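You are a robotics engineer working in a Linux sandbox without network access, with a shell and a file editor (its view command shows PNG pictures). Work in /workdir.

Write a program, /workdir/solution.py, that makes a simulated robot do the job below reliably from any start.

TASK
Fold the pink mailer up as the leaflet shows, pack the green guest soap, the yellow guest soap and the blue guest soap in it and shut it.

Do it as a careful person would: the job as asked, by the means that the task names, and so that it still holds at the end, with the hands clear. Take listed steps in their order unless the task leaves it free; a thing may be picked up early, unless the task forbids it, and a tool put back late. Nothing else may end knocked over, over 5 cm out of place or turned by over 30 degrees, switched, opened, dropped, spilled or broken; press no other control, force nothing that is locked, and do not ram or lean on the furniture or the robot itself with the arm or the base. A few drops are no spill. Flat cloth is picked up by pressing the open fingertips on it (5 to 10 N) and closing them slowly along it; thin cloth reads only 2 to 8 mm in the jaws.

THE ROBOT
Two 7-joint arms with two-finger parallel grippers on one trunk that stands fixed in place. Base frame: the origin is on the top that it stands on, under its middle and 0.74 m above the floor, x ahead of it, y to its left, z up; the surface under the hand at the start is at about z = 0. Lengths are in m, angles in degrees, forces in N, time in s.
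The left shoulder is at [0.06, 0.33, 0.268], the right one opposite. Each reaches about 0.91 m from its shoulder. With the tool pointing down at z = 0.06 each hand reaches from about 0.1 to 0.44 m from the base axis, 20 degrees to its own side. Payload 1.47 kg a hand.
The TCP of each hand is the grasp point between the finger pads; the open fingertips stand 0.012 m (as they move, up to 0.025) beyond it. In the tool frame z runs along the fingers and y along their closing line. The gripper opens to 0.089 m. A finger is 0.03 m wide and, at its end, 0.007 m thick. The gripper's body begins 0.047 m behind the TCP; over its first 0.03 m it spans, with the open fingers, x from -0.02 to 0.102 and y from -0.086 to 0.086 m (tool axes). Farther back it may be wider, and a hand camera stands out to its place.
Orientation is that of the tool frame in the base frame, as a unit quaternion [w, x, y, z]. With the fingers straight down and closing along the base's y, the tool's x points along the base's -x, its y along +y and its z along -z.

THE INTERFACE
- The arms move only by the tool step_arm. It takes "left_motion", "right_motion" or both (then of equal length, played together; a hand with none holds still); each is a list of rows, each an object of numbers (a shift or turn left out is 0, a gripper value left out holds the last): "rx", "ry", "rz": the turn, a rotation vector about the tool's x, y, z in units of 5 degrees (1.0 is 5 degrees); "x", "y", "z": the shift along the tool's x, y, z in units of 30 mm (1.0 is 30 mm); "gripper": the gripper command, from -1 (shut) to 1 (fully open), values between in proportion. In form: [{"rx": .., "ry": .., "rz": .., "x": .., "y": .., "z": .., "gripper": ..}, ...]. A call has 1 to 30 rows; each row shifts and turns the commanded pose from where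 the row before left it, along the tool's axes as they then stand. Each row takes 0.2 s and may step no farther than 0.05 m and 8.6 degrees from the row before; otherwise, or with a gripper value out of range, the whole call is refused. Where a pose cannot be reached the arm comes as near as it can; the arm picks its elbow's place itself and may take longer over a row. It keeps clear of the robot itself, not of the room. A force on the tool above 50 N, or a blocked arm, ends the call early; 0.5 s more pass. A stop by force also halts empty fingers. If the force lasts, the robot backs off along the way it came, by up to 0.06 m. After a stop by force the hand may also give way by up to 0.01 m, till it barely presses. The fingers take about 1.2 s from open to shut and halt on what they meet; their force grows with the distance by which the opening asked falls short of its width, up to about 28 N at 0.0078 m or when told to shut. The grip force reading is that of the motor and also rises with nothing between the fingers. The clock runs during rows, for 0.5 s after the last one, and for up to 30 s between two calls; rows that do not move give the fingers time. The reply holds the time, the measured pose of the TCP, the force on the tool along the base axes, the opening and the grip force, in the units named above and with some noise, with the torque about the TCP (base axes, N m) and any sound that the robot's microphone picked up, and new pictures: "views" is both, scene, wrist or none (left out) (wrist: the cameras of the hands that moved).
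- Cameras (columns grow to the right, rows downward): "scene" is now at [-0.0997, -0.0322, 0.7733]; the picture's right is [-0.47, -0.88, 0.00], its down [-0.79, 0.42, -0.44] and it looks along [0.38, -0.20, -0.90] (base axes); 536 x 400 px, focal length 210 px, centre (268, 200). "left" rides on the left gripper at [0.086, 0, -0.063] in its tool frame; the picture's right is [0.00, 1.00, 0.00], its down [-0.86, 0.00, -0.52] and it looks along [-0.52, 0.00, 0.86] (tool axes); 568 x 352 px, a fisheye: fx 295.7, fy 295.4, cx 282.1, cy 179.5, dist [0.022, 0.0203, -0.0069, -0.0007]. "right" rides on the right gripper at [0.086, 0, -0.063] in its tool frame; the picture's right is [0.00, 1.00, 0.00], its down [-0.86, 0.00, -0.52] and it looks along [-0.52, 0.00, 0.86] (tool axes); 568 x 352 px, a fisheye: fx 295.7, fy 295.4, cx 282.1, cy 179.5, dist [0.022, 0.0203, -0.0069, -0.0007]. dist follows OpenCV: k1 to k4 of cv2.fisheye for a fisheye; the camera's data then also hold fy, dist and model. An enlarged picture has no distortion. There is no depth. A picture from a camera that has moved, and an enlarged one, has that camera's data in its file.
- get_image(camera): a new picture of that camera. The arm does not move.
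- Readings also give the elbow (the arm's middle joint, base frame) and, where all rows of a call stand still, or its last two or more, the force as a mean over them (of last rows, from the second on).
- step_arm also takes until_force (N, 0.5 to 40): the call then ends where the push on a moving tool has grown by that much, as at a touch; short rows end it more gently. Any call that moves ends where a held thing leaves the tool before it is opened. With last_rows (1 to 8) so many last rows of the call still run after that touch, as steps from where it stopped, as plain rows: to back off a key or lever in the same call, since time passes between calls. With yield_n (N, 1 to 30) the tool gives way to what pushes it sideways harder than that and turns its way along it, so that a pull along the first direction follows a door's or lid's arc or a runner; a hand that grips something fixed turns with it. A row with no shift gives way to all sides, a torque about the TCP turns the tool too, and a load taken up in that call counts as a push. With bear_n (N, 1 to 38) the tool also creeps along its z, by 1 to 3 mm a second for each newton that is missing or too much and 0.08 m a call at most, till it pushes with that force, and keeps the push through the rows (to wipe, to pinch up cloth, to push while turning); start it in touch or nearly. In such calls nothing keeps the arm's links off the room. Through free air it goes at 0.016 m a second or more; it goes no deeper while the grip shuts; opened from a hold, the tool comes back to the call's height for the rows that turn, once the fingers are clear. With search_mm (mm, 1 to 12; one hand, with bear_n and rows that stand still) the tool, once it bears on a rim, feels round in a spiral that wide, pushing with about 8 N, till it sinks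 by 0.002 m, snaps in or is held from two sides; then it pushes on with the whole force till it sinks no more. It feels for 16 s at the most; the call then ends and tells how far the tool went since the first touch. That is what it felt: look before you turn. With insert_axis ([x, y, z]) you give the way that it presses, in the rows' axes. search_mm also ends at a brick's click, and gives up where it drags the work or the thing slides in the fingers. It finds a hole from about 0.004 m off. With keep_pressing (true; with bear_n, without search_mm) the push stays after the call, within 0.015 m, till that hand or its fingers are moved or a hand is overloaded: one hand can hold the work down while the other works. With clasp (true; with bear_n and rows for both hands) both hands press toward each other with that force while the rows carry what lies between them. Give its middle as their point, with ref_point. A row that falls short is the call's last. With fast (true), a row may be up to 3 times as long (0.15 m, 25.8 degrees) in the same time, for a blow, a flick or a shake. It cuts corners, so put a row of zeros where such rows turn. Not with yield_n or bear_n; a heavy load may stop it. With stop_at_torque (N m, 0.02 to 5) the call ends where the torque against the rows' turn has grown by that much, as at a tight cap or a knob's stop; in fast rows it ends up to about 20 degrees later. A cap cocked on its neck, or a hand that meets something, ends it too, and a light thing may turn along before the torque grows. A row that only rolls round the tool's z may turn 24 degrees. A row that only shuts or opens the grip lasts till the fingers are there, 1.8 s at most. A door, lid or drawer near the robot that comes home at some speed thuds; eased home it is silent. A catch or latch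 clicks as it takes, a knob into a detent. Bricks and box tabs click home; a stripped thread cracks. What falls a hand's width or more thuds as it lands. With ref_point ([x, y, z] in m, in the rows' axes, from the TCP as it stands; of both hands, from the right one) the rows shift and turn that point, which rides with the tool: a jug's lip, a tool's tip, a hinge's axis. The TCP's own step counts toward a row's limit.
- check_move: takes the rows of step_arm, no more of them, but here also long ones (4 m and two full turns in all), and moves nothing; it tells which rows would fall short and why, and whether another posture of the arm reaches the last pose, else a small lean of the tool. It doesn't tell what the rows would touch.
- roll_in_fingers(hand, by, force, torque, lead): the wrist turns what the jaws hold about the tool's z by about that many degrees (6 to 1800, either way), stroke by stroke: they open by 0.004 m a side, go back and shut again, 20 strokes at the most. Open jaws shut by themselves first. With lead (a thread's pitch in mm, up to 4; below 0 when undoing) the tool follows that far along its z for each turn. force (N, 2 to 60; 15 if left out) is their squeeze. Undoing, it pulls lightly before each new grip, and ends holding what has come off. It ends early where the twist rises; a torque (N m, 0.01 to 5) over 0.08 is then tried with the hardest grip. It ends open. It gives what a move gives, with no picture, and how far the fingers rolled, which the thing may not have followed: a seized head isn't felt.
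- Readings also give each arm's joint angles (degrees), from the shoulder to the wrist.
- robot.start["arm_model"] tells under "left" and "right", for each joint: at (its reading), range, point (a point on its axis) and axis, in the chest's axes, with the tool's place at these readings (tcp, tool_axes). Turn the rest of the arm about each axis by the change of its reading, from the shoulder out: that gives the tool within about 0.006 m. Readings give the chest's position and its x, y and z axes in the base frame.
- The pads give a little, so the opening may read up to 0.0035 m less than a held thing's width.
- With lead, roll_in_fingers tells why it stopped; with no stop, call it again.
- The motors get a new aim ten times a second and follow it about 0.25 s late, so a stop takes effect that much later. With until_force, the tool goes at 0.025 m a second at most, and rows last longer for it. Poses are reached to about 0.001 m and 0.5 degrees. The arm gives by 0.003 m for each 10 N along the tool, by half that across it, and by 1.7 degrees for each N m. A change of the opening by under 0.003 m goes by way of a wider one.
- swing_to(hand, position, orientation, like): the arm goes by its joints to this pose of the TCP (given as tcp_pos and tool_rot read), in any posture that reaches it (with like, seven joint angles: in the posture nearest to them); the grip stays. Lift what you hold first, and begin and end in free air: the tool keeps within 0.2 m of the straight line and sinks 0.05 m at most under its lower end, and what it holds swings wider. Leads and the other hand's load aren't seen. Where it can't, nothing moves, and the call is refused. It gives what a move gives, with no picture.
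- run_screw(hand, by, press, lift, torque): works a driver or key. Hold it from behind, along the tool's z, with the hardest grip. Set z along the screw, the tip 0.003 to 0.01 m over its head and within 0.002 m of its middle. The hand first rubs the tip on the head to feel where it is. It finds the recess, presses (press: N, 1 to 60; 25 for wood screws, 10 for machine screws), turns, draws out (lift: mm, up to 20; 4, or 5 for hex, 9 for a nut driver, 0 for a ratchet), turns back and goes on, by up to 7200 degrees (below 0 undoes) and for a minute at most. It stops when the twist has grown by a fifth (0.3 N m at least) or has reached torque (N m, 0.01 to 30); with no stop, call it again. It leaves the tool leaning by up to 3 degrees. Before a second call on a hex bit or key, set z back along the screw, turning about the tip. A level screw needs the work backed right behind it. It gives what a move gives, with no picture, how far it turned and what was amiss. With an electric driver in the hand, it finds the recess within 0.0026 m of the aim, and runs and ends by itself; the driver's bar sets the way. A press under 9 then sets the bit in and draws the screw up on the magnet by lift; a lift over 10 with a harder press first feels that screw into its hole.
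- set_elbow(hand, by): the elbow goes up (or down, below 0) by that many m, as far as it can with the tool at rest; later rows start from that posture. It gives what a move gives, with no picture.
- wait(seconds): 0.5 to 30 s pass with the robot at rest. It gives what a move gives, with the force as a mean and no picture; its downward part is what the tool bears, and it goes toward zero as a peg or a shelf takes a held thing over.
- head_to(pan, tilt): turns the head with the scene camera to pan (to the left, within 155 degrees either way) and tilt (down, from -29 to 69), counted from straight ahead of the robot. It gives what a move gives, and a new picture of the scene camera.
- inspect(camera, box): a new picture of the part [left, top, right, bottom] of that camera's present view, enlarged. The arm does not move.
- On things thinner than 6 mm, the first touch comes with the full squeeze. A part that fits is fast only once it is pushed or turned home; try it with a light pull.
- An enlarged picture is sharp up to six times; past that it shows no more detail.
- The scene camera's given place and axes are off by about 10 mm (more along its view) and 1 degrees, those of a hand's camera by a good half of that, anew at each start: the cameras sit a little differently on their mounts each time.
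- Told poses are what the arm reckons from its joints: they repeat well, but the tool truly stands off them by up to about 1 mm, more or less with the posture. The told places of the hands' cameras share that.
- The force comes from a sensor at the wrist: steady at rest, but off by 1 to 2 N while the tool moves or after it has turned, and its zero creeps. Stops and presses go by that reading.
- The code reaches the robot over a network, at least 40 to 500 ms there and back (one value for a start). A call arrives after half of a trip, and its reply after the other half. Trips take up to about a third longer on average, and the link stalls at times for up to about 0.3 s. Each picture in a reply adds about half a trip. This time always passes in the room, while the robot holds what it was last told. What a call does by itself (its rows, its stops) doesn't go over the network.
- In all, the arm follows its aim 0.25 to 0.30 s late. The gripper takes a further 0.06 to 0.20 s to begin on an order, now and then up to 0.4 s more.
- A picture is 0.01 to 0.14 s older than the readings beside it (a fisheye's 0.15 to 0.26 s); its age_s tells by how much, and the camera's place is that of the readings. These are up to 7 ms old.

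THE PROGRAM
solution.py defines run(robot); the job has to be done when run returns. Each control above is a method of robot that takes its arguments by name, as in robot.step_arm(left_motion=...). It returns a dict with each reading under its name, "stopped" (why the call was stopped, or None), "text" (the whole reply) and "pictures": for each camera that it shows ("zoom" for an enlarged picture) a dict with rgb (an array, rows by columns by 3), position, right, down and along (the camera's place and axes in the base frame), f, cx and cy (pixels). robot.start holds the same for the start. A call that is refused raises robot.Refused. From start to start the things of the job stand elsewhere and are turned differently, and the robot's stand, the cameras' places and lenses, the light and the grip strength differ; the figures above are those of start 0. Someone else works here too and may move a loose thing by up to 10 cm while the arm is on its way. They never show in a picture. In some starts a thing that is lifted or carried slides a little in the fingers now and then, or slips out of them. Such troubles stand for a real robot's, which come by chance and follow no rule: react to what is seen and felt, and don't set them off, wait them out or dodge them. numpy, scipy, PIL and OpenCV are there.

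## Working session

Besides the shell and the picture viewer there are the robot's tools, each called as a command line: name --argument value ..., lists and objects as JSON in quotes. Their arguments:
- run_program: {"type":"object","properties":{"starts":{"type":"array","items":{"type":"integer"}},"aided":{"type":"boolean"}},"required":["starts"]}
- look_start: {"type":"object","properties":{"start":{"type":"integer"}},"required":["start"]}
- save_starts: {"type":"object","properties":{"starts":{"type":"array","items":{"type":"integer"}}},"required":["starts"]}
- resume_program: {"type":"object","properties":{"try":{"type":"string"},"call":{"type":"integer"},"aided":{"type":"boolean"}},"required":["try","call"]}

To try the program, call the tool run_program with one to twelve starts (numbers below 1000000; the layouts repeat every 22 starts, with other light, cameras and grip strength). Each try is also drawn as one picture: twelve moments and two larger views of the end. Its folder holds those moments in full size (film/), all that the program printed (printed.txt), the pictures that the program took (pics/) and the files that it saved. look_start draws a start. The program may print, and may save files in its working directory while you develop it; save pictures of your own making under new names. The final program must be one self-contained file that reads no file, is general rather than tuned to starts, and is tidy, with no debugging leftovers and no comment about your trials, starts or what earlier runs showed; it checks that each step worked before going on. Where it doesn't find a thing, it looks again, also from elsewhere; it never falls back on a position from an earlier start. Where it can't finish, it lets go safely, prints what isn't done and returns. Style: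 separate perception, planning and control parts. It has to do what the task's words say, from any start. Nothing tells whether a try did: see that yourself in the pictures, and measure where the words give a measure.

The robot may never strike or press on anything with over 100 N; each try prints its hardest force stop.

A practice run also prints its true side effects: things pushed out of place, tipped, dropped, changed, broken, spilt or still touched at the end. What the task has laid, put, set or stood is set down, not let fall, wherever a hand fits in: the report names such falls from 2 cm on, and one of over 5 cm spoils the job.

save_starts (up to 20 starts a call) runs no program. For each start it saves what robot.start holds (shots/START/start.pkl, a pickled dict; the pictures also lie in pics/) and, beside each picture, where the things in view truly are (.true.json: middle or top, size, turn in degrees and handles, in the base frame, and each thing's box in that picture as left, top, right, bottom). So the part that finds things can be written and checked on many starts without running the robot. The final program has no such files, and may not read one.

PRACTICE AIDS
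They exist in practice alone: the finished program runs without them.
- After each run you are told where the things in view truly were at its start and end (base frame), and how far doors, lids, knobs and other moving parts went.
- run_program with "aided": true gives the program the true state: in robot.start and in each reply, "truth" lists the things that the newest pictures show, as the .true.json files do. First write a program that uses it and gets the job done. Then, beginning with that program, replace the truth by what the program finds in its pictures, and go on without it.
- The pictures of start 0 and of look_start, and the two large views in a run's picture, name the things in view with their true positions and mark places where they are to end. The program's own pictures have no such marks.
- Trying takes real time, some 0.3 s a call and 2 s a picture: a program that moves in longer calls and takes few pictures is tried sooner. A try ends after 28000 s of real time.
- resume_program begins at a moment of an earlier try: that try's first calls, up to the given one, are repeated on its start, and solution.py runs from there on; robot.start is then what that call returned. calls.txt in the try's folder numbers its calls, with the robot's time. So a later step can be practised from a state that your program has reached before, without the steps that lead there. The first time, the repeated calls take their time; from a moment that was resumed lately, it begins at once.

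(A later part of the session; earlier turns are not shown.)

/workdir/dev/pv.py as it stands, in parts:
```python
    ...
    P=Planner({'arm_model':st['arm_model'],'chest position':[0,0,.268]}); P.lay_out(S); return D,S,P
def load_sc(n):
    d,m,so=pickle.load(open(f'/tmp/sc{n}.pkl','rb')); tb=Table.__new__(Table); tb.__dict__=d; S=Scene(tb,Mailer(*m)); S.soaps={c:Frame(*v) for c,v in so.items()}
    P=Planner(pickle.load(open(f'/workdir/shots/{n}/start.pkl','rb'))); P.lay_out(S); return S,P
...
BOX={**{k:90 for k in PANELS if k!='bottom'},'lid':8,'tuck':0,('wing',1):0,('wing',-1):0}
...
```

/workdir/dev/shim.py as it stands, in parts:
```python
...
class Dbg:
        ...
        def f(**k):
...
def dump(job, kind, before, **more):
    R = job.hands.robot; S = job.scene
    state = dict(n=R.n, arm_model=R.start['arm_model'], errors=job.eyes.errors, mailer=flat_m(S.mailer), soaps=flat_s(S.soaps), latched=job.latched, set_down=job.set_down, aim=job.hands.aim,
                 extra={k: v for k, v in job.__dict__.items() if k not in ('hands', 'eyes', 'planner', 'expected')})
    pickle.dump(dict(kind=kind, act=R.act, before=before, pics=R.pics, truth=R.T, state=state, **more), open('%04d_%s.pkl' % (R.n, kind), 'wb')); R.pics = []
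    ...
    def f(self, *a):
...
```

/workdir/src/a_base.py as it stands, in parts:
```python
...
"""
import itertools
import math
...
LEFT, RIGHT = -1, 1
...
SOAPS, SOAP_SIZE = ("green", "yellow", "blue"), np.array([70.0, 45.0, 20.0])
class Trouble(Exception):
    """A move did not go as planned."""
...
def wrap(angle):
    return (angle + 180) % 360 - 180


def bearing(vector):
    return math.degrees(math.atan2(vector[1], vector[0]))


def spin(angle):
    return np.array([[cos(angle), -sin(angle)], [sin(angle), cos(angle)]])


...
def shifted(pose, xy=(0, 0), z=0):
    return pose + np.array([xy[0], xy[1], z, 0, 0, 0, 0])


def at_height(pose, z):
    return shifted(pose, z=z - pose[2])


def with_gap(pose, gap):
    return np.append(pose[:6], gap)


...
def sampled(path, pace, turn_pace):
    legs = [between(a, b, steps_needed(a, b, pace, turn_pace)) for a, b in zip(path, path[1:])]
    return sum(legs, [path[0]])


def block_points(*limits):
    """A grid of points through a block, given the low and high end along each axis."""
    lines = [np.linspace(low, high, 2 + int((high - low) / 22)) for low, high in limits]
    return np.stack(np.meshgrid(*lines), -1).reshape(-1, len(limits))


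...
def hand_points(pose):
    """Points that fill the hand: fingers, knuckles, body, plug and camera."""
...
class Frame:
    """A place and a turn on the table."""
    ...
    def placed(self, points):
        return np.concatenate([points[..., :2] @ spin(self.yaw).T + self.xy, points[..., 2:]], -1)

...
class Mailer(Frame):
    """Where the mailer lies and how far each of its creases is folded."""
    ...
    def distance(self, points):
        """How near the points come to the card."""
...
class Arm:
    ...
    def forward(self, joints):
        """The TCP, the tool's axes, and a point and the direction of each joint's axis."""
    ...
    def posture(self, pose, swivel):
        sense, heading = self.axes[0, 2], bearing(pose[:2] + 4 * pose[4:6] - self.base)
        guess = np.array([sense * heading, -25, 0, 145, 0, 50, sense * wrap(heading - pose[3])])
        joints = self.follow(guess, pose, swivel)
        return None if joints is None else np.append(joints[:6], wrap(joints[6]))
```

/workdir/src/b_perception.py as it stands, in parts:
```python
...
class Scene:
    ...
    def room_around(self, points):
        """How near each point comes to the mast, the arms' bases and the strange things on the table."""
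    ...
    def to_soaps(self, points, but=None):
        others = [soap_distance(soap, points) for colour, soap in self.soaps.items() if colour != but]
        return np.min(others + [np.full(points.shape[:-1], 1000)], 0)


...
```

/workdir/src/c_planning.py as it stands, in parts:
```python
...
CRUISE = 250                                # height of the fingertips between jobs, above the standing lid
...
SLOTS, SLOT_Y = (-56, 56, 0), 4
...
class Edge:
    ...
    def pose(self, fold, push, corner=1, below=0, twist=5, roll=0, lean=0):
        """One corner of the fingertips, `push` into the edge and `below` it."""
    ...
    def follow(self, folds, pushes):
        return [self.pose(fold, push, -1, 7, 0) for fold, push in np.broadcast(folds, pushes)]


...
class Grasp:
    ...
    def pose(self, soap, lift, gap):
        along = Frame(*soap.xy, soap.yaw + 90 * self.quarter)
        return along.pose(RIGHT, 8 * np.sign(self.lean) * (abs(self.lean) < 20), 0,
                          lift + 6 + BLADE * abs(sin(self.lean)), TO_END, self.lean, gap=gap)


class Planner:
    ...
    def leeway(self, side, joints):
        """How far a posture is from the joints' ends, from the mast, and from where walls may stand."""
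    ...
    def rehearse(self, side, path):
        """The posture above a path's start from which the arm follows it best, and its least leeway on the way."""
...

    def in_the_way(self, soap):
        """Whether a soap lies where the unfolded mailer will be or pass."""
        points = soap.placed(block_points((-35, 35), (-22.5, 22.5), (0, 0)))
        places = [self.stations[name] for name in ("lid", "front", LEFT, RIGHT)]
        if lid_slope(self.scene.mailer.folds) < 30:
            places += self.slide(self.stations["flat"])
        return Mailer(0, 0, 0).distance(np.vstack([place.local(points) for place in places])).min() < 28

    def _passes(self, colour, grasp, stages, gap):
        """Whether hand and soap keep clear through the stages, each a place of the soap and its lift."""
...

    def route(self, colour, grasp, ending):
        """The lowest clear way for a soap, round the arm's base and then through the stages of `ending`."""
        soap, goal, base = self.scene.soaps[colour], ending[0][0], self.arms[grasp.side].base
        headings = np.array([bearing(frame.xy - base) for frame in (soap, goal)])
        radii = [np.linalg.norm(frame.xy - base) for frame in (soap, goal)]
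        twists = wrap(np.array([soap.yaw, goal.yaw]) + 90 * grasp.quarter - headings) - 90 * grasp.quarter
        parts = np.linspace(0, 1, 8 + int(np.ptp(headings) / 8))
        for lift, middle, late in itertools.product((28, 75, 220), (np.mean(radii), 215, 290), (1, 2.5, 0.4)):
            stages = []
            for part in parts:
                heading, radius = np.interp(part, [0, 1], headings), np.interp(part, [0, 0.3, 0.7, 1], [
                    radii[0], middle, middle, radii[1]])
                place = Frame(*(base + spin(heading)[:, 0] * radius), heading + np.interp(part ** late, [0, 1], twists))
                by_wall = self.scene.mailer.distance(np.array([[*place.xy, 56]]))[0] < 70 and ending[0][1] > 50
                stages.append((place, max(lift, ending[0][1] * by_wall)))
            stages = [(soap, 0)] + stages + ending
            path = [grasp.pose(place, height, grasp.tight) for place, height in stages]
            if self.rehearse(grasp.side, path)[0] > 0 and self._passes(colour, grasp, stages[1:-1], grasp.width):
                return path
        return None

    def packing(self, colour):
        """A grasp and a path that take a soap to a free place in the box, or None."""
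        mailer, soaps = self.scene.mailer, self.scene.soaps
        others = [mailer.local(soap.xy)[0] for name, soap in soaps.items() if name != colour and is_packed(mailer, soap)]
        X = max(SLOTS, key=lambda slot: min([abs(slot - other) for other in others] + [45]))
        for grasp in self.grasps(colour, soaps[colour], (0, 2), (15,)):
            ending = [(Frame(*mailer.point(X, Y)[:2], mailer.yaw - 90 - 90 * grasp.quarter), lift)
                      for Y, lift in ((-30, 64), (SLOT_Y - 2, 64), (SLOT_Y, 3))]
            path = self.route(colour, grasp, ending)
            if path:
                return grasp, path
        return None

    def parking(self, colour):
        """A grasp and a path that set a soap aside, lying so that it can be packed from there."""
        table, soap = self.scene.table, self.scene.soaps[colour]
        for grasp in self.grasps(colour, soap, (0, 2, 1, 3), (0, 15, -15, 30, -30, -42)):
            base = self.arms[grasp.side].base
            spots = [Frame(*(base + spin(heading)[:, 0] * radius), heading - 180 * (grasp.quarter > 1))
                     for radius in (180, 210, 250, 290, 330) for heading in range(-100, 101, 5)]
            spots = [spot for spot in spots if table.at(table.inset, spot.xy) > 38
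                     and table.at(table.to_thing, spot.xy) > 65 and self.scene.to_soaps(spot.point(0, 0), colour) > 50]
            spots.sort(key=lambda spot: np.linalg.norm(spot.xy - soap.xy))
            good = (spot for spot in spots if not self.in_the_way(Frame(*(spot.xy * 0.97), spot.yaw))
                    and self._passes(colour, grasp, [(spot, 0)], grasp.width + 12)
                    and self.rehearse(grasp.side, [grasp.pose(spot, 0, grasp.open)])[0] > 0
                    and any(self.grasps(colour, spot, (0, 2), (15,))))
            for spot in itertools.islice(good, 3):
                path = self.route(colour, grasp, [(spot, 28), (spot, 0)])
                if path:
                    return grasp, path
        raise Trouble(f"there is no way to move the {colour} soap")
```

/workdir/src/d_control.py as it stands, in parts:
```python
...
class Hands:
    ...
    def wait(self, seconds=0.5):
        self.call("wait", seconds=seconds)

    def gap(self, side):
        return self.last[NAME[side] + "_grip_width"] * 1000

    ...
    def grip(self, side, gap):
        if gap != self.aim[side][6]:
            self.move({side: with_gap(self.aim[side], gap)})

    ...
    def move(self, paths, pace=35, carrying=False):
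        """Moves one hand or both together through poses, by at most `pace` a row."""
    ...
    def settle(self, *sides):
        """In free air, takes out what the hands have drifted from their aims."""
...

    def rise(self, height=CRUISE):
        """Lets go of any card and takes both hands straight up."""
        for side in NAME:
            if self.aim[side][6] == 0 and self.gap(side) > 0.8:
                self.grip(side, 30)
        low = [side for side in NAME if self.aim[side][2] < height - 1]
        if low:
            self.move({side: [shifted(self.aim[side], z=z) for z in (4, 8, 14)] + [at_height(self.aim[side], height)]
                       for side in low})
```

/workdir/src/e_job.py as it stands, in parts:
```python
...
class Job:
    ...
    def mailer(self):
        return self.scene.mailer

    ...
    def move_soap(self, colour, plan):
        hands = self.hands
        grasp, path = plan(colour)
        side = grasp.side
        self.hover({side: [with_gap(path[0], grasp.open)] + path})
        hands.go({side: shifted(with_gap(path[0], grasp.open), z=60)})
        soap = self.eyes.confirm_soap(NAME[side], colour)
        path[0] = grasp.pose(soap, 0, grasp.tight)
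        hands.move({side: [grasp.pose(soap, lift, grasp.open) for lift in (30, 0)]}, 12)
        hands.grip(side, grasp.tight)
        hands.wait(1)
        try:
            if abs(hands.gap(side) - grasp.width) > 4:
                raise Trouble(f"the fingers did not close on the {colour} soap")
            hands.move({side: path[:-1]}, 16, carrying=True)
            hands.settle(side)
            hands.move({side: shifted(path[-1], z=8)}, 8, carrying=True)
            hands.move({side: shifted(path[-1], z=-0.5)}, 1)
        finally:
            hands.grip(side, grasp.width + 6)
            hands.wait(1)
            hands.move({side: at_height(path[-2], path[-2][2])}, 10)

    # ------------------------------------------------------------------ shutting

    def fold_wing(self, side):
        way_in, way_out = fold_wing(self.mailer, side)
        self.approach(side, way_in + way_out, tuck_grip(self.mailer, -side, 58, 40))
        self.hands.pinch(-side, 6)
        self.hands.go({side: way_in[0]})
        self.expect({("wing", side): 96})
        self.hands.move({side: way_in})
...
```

View /tmp/m.png

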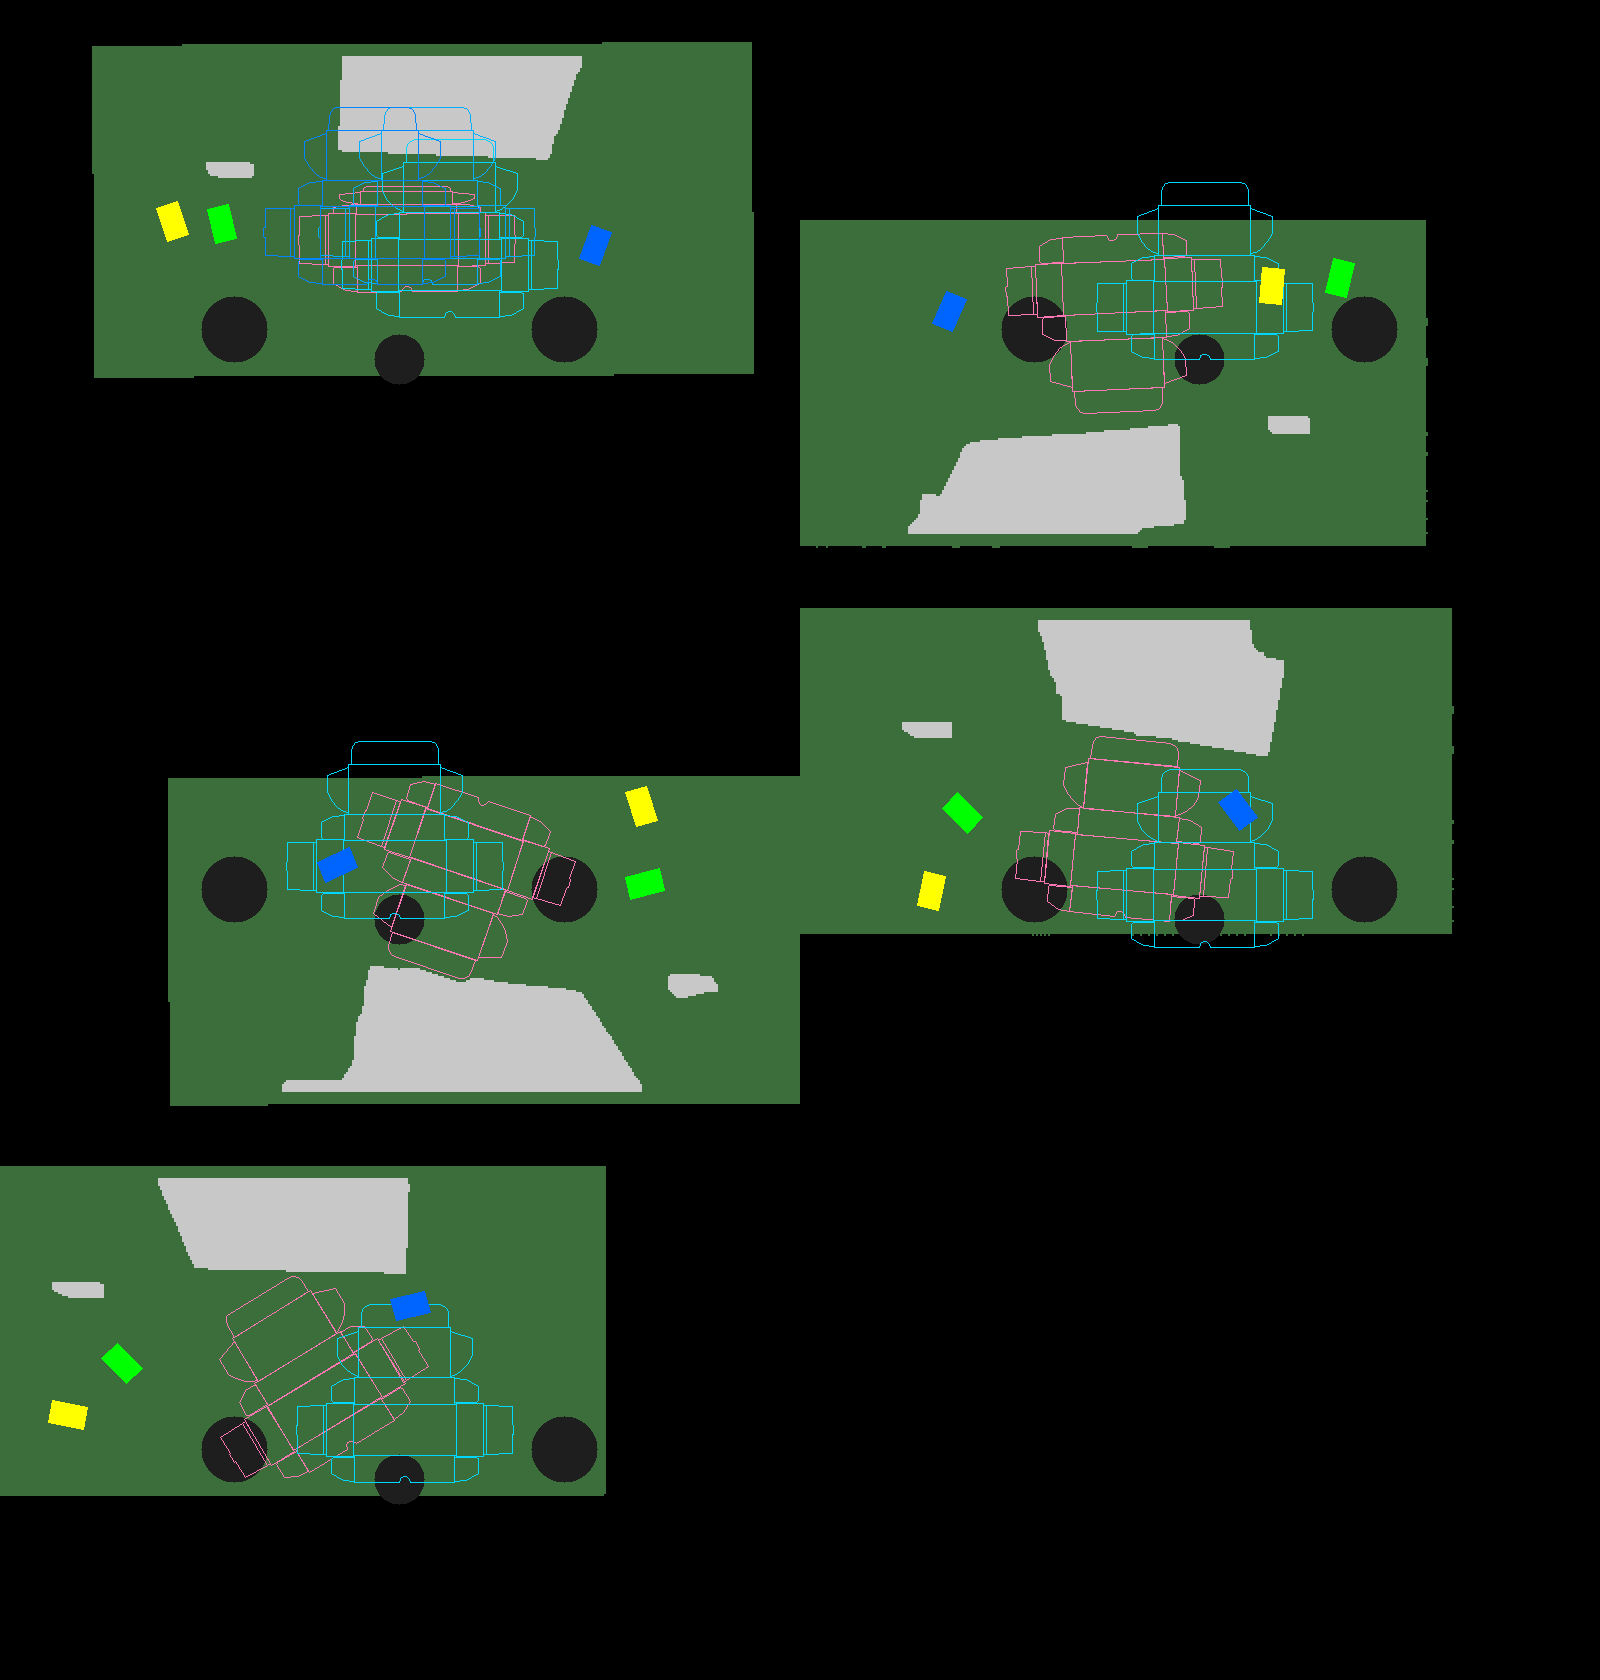

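```bash
cd /workdir && cat > /tmp/t2.py <<'EOF'
exec(open('dev/pv.py').read())
D,S,P=load('runs/065_start16/0253_look.pkl')
st=P.stations[P.lead]; S.mailer=Mailer(*st.xy,st.yaw,BOX); print(st.xy)
_r=P.rehearse; _p=P._passes
def r(side,path):
    o=_r(side,path); print('    reh',side,len(path),round(o[0],1),end=';'); return o
def p(colour,grasp,stages,gap):
    scene=S
    hand = np.vstack([hand_points(grasp.pose(soap, lift, gap)) for soap, lift in stages])
    load = [soap.placed(block_points((-35, 35), (-22.5, 22.5), (lift, lift + 20))) for soap, lift in stages if lift > 9]
    points = np.vstack([hand, *load]); a,b,c=scene.room_around(points),scene.to_soaps(points,colour),scene.mailer.distance(points)
    print('\n  pass',grasp.side,grasp.quarter,len(stages),stages[1][1],[(round(v.min()),points[v.argmin()].round().tolist()) for v in (a,b,c) if v.min()<8],end=''); return _p(colour,grasp,stages,gap)
P.rehearse=r;P._passes=p
for c in SOAPS:
    print('\n',c,S.soaps[c].xy,S.soaps[c].yaw); x=P.packing(c); print('\n=>',x and (x[0].side,[int(p[2]) for p in x[1]][::3]))
EOF
python3 /tmp/t2.py | cut -c1-260 | head -70
```

```text
[255.  55.]

 green [272. 356.] 13.0

  pass -1 0 2 9 [(0, [382.0, 381.0, 65.0])]
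  pass -1 0 2 9 [(1, [383.0, 382.0, 67.0])]
  pass -1 2 2 9 [(-16, [158.0, 346.0, 279.0])]
  pass -1 2 2 9 [(-16, [157.0, 346.0, 281.0])]
  pass 1 0 2 9 [(0, [382.0, 381.0, 65.0])]
  pass 1 0 2 9 [(1, [383.0, 382.0, 67.0])]
  pass 1 2 2 9 [(-16, [158.0, 346.0, 279.0])]
  pass 1 2 2 9 [(-16, [157.0, 346.0, 281.0])]
=> None

 yellow [277. 455.] -162.0

  pass -1 0 2 9 []    reh -1 1 -16.0;
  pass -1 2 2 9 []    reh -1 1 88.5;    reh -1 22 25.4;
  pass -1 2 20 28 [(-2, [364.0, 338.0, 60.0]), (0, [291.0, 131.0, 165.0])]    reh -1 22 25.5;
  pass -1 2 20 28 [(-2, [363.0, 314.0, 28.0]), (0, [292.0, 141.0, 164.0])]    reh -1 22 25.2;
  pass -1 2 20 28 [(2, [361.0, 342.0, 60.0]), (0, [297.0, 175.0, 129.0])]    reh -1 22 23.4;
  pass -1 2 20 28 [(0, [302.0, 186.0, 96.0])]    reh -1 22 25.2;
  pass -1 2 20 28 [(0, [301.0, 168.0, 100.0])]    reh -1 22 -0.8;    reh -1 22 25.6;
  pass -1 2 20 28 [(-16, [379.0, 341.0, 28.0]), (0, [294.0, 173.0, 137.0])]    reh -1 22 25.6;
  pass -1 2 20 28 [(-16, [378.0, 329.0, 28.0]), (0, [298.0, 178.0, 111.0])]    reh -1 22 25.4;
  pass -1 2 20 28 [(-16, [378.0, 329.0, 28.0]), (0, [298.0, 159.0, 110.0])]    reh -1 22 25.4;
  pass -1 2 20 75 [(5, [362.0, 350.0, 75.0]), (0, [291.0, 127.0, 161.0])]    reh -1 22 25.5;
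  pass -1 2 20 75 [(5, [363.0, 342.0, 75.0]), (0, [293.0, 105.0, 147.0])]    reh -1 22 25.3;
  pass -1 2 20 75 [(0, [295.0, 161.0, 139.0])]    reh -1 22 25.3;
  pass -1 2 20 75 [(0, [288.0, 140.0, 175.0])]    reh -1 22 25.4;
  pass -1 2 20 75 [(0, [289.0, 129.0, 188.0])]    reh -1 22 9.5;
  pass -1 2 20 75 []
=> (-1, [9, 84, 84, 84, 84, 84, 84, 12])

 blue [ 229. -391.] 160.0

  pass 1 0 2 9 [(-49, [123.0, -352.0, 279.0])]
  pass 1 0 2 9 [(-49, [122.0, -352.0, 281.0])]
  pass 1 2 2 9 []    reh 1 1 36.4;    reh 1 23 37.9;
  pass 1 2 21 28 [(-39, [485.0, -237.0, 92.0]), (0, [300.0, -18.0, 92.0])]    reh 1 23 37.9;
  pass 1 2 21 28 [(-58, [504.0, -236.0, 92.0]), (0, [296.0, -45.0, 137.0])]    reh 1 23 37.9;
  pass 1 2 21 28 [(-12, [412.0, -256.0, 34.0]), (0, [301.0, -61.0, 96.0])]    reh 1 23 32.4;
  pass 1 2 21 28 []
=> (1, [9, 37, 37, 37, 37, 73, 73, 73])
```

```bash
cd /workdir && python3 - <<'EOF'
p='src/c_planning.py'; s=open(p).read()
a=s.index("    def route(self"); b=s.index("    def packing(self")
s=s[:a]+'''    def route(self, colour, grasp, ending):
        """A short, low and clear way for a soap round the arm's base and on through the stages of `ending`, or None."""
        soap, base = self.scene.soaps[colour], self.arms[grasp.side].base

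        def polar(place, lift):
            heading = bearing(place.xy - base)
            return np.array([np.linalg.norm(place.xy - base), heading, wrap(place.yaw + 90 * grasp.quarter - heading), lift])

        def stage(node):
            radius, heading, twist, lift = origin + cell * node
            return Frame(*(base + spin(heading)[:, 0] * radius), heading + twist - 90 * grasp.quarter), lift

        origin, cell = polar(soap, 28), np.array([20, 4, 15, 36])
        goal, steps = np.round((polar(*ending[0]) - origin) / cell), np.array(list(itertools.product((-1, 0, 1), repeat=4)))
        queue, seen = [(0, 0, [(0, 0, 0, 0)])], set()
        while queue and len(seen) < 1500:
            _, cost, nodes = heapq.heappop(queue)
            if nodes[-1] in seen:
                continue
            seen.add(nodes[-1])
            if not self._passes(colour, grasp, [stage(nodes[-1])], grasp.width):
                continue
            if (nodes[-1] == goal).all():
                stages = [(soap, 0), (soap, 28), *map(stage, nodes[1:-1]), *ending]
                path = [grasp.pose(place, lift, grasp.tight) for place, lift in stages]
                return path if self.rehearse(grasp.side, path)[0] > 0 else None
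            for node in nodes[-1] + steps[nodes[-1][3] + steps[:, 3] >= 0]:
                spent = cost + np.linalg.norm(node - nodes[-1]) + 0.3 * node[3] ** 2
                heapq.heappush(queue, (spent + 3 * np.linalg.norm(node - goal), spent, nodes + [tuple(node)]))
        return None

'''+s[b:]
s=s.replace('''    def in_the_way(self, soap):''','''    def in_the_way(self, soap, margin=25):''').replace(".min() < 28\n",".min() < margin\n").replace("self.in_the_way(Frame(*(spot.xy * 0.97), spot.yaw))","self.in_the_way(spot, 37)")
open(p,'w').write(s)
p='src/a_base.py'; s=open(p).read(); s=s.replace("import itertools","import heapq\nimport itertools"); open(p,'w').write(s)
p='src/e_job.py'; s=open(p).read()
a=s.index("        hands.grip(side, grasp.tight)"); b=s.index("    # ------------------------------------------------------------------ shutting")
s=s[:a]+'''        hands.grip(side, grasp.tight)
        hands.wait(1)
        try:
            hands.set_down(side, path, grasp.width)
        except Trouble:
            if hands.holds(side, grasp.width):
                reached = np.argmin([np.linalg.norm(pose[:3] - hands.aim[side][:3]) for pose in path[1:]])
                hands.set_down(side, path[reached + 1::-1], grasp.width)
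            raise
        finally:
            hands.grip(side, grasp.width + 6)
            hands.wait(1)
        hands.move({side: with_gap(path[-2], grasp.width + 6)}, 10)

'''+s[b:]
open(p,'w').write(s)
p='src/d_control.py'; s=open(p).read()
s=s.replace('''    def rise(self''','''    def holds(self, side, width):
        return abs(self.gap(side) - width) < 4

    def set_down(self, side, path, width):
        """Carries a thing of that width along a path and lowers it gently at the end."""
        if not self.holds(side, width):
            raise Trouble("the fingers did not close on the soap")
        self.move({side: path[:-1]}, 16, carrying=True)
        self.settle(side)
        self.move({side: shifted(path[-1], z=8)}, 8, carrying=True)
        self.move({side: shifted(path[-1], z=-0.5)}, 1)

    def rise(self''')
open(p,'w').write(s)
EOF
cat > /tmp/t.py <<'EOF'
exec(open('dev/pv.py').read())
def park(P,S,c):
    t=time.time()
    try: g,path=P.parking(c)
    except Trouble as e: print(e); return
    p0=g.pose(Frame(0,0,path[-1][3]-90*g.quarter),0,0); new=Frame(*(path[-1][:2]-p0[:2]),path[-1][3]-90*g.quarter)
    print('  park',c,S.soaps[c].xy,(g.side,g.quarter,g.lean),new.xy.round(),max(p[2] for p in path).round(),round(time.time()-t,1)); S.soaps[c]=new
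for n in (3,9,12,5):
    S,P=load_sc(n); print(n)
    for c in SOAPS:
        if P.in_the_way(S.soaps[c]): park(P,S,c)
    pickle.dump((S.table.__dict__,(*S.mailer.xy,S.mailer.yaw),{c:(*f.xy,f.yaw) for c,f in S.soaps.items()}),open(f'/tmp/scp{n}.pkl','wb'))
    st=P.stations[P.lead]; S.mailer=Mailer(*st.xy,st.yaw,BOX)
    for c in SOAPS:
      for k in range(2):
        t=time.time(); r=P.packing(c); print('  pack',c,r and (r[0].side,[int(p[2]) for p in r[1]][::3]),round(time.time()-t,1))
        if r: S.soaps[c]=Frame(900,900,0); break
        park(P,S,c)
EOF
python3 /tmp/t.py
```

```text
3
  park green [ 164. -280.] (1, 0, 30) [ 239. -346.] 42.0 0.1
  park yellow [ 148. -144.] (-1, 0, 0) [242. 435.] 34.0 3.4
  pack green None 6.8
  park green [ 239.22 -345.79] (1, 0, 15) [ 239. -346.] 38.0 0.1
  pack green None 6.9
  park green [ 239.22 -345.79] (1, 0, 15) [ 239. -346.] 38.0 0.2
  pack yellow (-1, [9, 37, 37, 37, 37, 37, 73, 73, 73, 12]) 0.9
  pack blue (-1, [9, 37, 37, 37, 37, 37, 37, 37, 37, 37, 73, 73, 73, 12]) 1.5
9
  park blue [220. -76.] (1, 0, 0) [ 385. -273.] 34.0 0.5
  pack green (-1, [9, 37, 37, 37, 73, 73, 73, 73, 73, 73, 12]) 0.3
  pack yellow (-1, [9, 37, 37, 37, 37, 37, 37, 37, 73, 73, 73, 73, 73, 73, 12]) 0.5
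  pack blue (1, [9, 37, 73, 109, 73, 73, 73]) 2.4
12
  park blue [348. -21.] (1, 3, 0) [ 385. -273.] 34.0 0.4
  pack green (-1, [9, 37, 37, 37, 73, 73, 73, 73, 73, 73, 73]) 1.0
  pack yellow (-1, [9, 37, 37, 37, 37, 37, 37, 37, 37, 37, 73, 73, 73]) 1.2
  pack blue (-1, [9, 37, 73, 73, 73, 73, 73]) 17.7
5
  park blue [110. 125.] (-1, 0, 15) [240. 346.] 38.0 0.7
  pack green None 8.0
  park green [  72. -490.] (1, 0, 15) [  76. -509.] 38.0 0.1
  pack green None 7.5
  park green [  75.89 -509.22] (1, 0, 15) [  76. -509.] 38.0 0.2
  pack yellow None 15.2
  park yellow [ 227. -483.] (1, 0, 0) [ 209. -478.] 34.0 0.1
  pack yellow None 7.7
  park yellow [ 208.69 -478.39] (1, 0, 0) [ 209. -478.] 34.0 0.1
  pack blue None 0.5
  park blue [239.52 345.79] (-1, 0, 15) [240. 346.] 38.0 0.2
  pack blue None 0.5
  park blue [239.52 345.79] (-1, 0, 15) [240. 346.] 38.0 0.2
```

```bash
cd /workdir && sed -i "s#def load_sc(n):#def load_sc(n,p=''):#; s#/tmp/sc{n}.pkl#/tmp/sc{p}{n}.pkl#" dev/pv.py && cat >> dev/pv.py <<'EOF'
def why(P,side,path):
    arm=P.arms[side]; ends=[at_height(pose,max(CRUISE,pose[2])) for pose in (path[0],path[-1])]; poses=sampled([ends[0],*path,ends[1]],60,25)
    for sw in (20,0,40,60,-20):
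        j=arm.posture(poses[0],sw); w=(1e9,)
        for i,p in enumerate(poses):
            if j is None: w=(-1e9,i,p.round()); break
            j=arm.follow(j,p); l=P.leeway(side,j)
            if l<w[0]: w=(round(l) if j is not None else l,i,len(poses),p.round().tolist(),j is not None and j.round().tolist(),j is not None and arm.forward(j)[2][3].round().tolist())
        print('     sw',sw,w)
EOF
cat > /tmp/t2.py <<'EOF'
exec(open('dev/pv.py').read())
for n,c in ((3,'green'),(5,'green'),(5,'blue')):
    S,P=load_sc(n,'p'); st=P.stations[P.lead]; S.mailer=Mailer(*st.xy,st.yaw,BOX); print(n,c,st.xy,P.low,P.high)
    _r=P.rehearse
    def r(side,path):
        o=_r(side,path); print('    reh',side,len(path),round(o[0],1))
        if o[0]<0 and len(path)>1: why(P,side,path)
        return o
    P.rehearse=r
    P.packing(c)
EOF
python3 /tmp/t2.py | cut -c1-260 | head -70
```

```text
3 green [235. -55.] [-260. -471.] [590. 871.]
    reh 1 1 36.6
    reh -1 1 -inf
5 green [237.16  55.  ] [-260.   -870.95] [590.   474.25]
    reh 1 1 21.4
    reh -1 1 -inf
5 blue [237.16  55.  ] [-260.   -870.95] [590.   474.25]
    reh -1 1 36.5
    reh -1 19 -14.1
     sw 20 (-52, 17, 29, [224.0, 189.0, 74.0, -159.0, -14.0, -5.0, 37.0], [38.0, -55.0, 27.0, 181.0, 10.0, 47.0, -111.0], [-122.0, 441.0, 475.0])
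     sw 0 (-91, 28, 29, [233.0, 111.0, 250.0, -180.0, -15.0, -0.0, 37.0], [57.0, -49.0, 5.0, 151.0, -10.0, 70.0, -117.0], [-45.0, 484.0, 501.0])
     sw 40 (-14, 17, 29, [224.0, 189.0, 74.0, -159.0, -14.0, -5.0, 37.0], [25.0, -62.0, 48.0, 179.0, 35.0, 53.0, -127.0], [-178.0, 396.0, 434.0])
     sw 60 (-31, 21, 29, [199.0, 111.0, 74.0, -180.0, -15.0, -0.0, 37.0], [11.0, -80.0, 73.0, 169.0, 66.0, 69.0, -157.0], [-230.0, 336.0, 334.0])
     sw -20 (-127, 28, 29, [233.0, 111.0, 250.0, -180.0, -15.0, -0.0, 37.0], [81.0, -50.0, -13.0, 150.0, -25.0, 76.0, -102.0], [43.0, 520.0, 496.0])
    reh 1 1 -inf
```

```bash
cd /workdir && python3 - <<'EOF'
p='src/c_planning.py'; s=open(p).read()
s=s.replace('''            if not self._passes(colour, grasp, [stage(nodes[-1])], grasp.width):
                continue
            if (nodes[-1] == goal).all():
                stages = [(soap, 0), (soap, 28), *map(stage, nodes[1:-1]), *ending]
                path = [grasp.pose(place, lift, grasp.tight) for place, lift in stages]
                return path if self.rehearse(grasp.side, path)[0] > 0 else None
''','''            if (nodes[-1] == goal).all():
                stages = [(soap, 0), (soap, 28), *map(stage, nodes[1:-1]), *ending]
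                path = [grasp.pose(place, lift, grasp.tight) for place, lift in stages]
                return path if self.rehearse(grasp.side, path)[0] > 0 else None
            if not self._passes(colour, grasp, [stage(nodes[-1])], grasp.width):
                continue
''')
open(p,'w').write(s)
EOF
python3 - <<'EOF'
s=open('/tmp/t.py').read()
s=s.replace("      for k in range(2):\n","      for k in range(2):\n        st=P.stations[LEFT if S.soaps[c].xy[1]>0 else RIGHT]; S.mailer=Mailer(*st.xy,st.yaw,BOX)\n")
open('/tmp/t.py','w').write(s)
EOF
python3 /tmp/t.py
```

```text
3
  park green [ 164. -280.] (1, 0, 30) [ 239. -346.] 42.0 0.1
  park yellow [ 148. -144.] (-1, 0, 0) [242. 435.] 34.0 6.0
  pack green None 9.0
  park green [ 239.22 -345.79] (1, 0, 15) [ 239. -346.] 38.0 0.1
  pack green None 9.4
  park green [ 239.22 -345.79] (1, 0, 15) [ 239. -346.] 38.0 0.1
  pack yellow (-1, [9, 37, 37, 37, 37, 37, 73, 73, 73, 12]) 1.0
  pack blue (-1, [9, 37, 37, 37, 37, 37, 37, 37, 37, 37, 73, 73, 73, 12]) 1.8
9
  park blue [220. -76.] (1, 0, 0) [ 385. -273.] 34.0 0.5
  pack green (-1, [9, 37, 37, 37, 73, 73, 73, 73, 73, 73, 12]) 0.4
  pack yellow (-1, [9, 37, 37, 37, 37, 37, 37, 37, 73, 73, 73, 73, 73, 73, 12]) 0.6
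  pack blue (1, [9, 37, 37, 73, 109, 73, 73, 73, 73, 12]) 2.1
12
  park blue [348. -21.] (1, 3, 0) [ 385. -273.] 34.0 0.5
  pack green (-1, [9, 37, 37, 37, 73, 73, 73, 73, 73, 73, 73]) 1.1
  pack yellow (-1, [9, 37, 37, 37, 37, 37, 37, 37, 37, 37, 73, 73, 73]) 1.6
  pack blue (-1, [9, 37, 37, 37, 73, 73, 37, 73, 12]) 16.2
5
  park blue [110. 125.] (-1, 0, 15) [240. 346.] 38.0 0.6
  pack green None 8.7
  park green [  72. -490.] (1, 0, 15) [  76. -509.] 38.0 0.2
  pack green None 13.0
  park green [  75.89 -509.22] (1, 0, 15) [  76. -509.] 38.0 0.3
  pack yellow None 20.1
  park yellow [ 227. -483.] (1, 0, 0) [ 209. -478.] 34.0 0.2
  pack yellow None 10.7
  park yellow [ 208.69 -478.39] (1, 0, 0) [ 209. -478.] 34.0 0.1
  pack blue (-1, [9, 37, 37, 37, 73, 73, 73, 12]) 0.9
```

```bash
cd /workdir && python3 - <<'EOF'
p='src/c_planning.py'; s=open(p).read()
s=s.replace('''        X = max(SLOTS, key=lambda slot: min([abs(slot - other) for other in others] + [45]))
''','''        slot = max(SLOTS, key=lambda X: min([abs(X - other) for other in others] + [45]))
''').replace('''                      for Y, lift in ((-30, 64), (SLOT_Y - 2, 64), (SLOT_Y, 3))]''','''                      for X, Y, lift in ((110 * grasp.side, -20, 64), (slot, -20, 64), (slot, SLOT_Y - 2, 64), (slot, SLOT_Y, 3))]''')
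open(p,'w').write(s)
EOF
python3 /tmp/t.py
```

```text
3
  park green [ 164. -280.] (1, 0, 30) [ 239. -346.] 42.0 0.2
  park yellow [ 148. -144.] (-1, 0, 0) [242. 435.] 34.0 4.7
  pack green (1, [9, 37, 37, 37, 73, 73, 73]) 0.3
  pack yellow (-1, [9, 37, 37, 37, 37, 37, 73, 73, 73, 12]) 0.2
  pack blue (-1, [9, 37, 37, 37, 37, 37, 37, 37, 37, 37, 37, 73, 73, 12]) 0.3
9
  park blue [220. -76.] (1, 0, 0) [ 385. -273.] 34.0 0.5
  pack green (-1, [9, 37, 37, 37, 37, 37, 37, 73, 73, 73]) 0.2
  pack yellow (-1, [9, 37, 37, 37, 37, 37, 37, 37, 37, 37, 37, 73, 73, 73]) 0.3
  pack blue (1, [9, 37, 73, 73, 73, 73]) 0.3
12
  park blue [348. -21.] (1, 3, 0) [ 385. -273.] 34.0 0.4
  pack green (-1, [9, 37, 37, 37, 73, 73, 73, 73, 73, 73, 73]) 0.2
  pack yellow (-1, [9, 37, 37, 37, 37, 37, 37, 37, 37, 37, 37, 73, 73]) 0.2
  pack blue (-1, [9, 37, 37, 37, 109, 73, 73, 109, 73, 73]) 5.3
5
  park blue [110. 125.] (-1, 0, 15) [240. 346.] 38.0 0.6
  pack green (1, [9, 37, 37, 37, 37, 37, 37, 37, 37, 37, 37, 37, 73, 73]) 0.2
  pack yellow (1, [9, 37, 37, 37, 37, 37, 37, 37, 73, 73, 12]) 0.3
  pack blue (-1, [9, 37, 37, 37, 73, 73, 73]) 0.2
```

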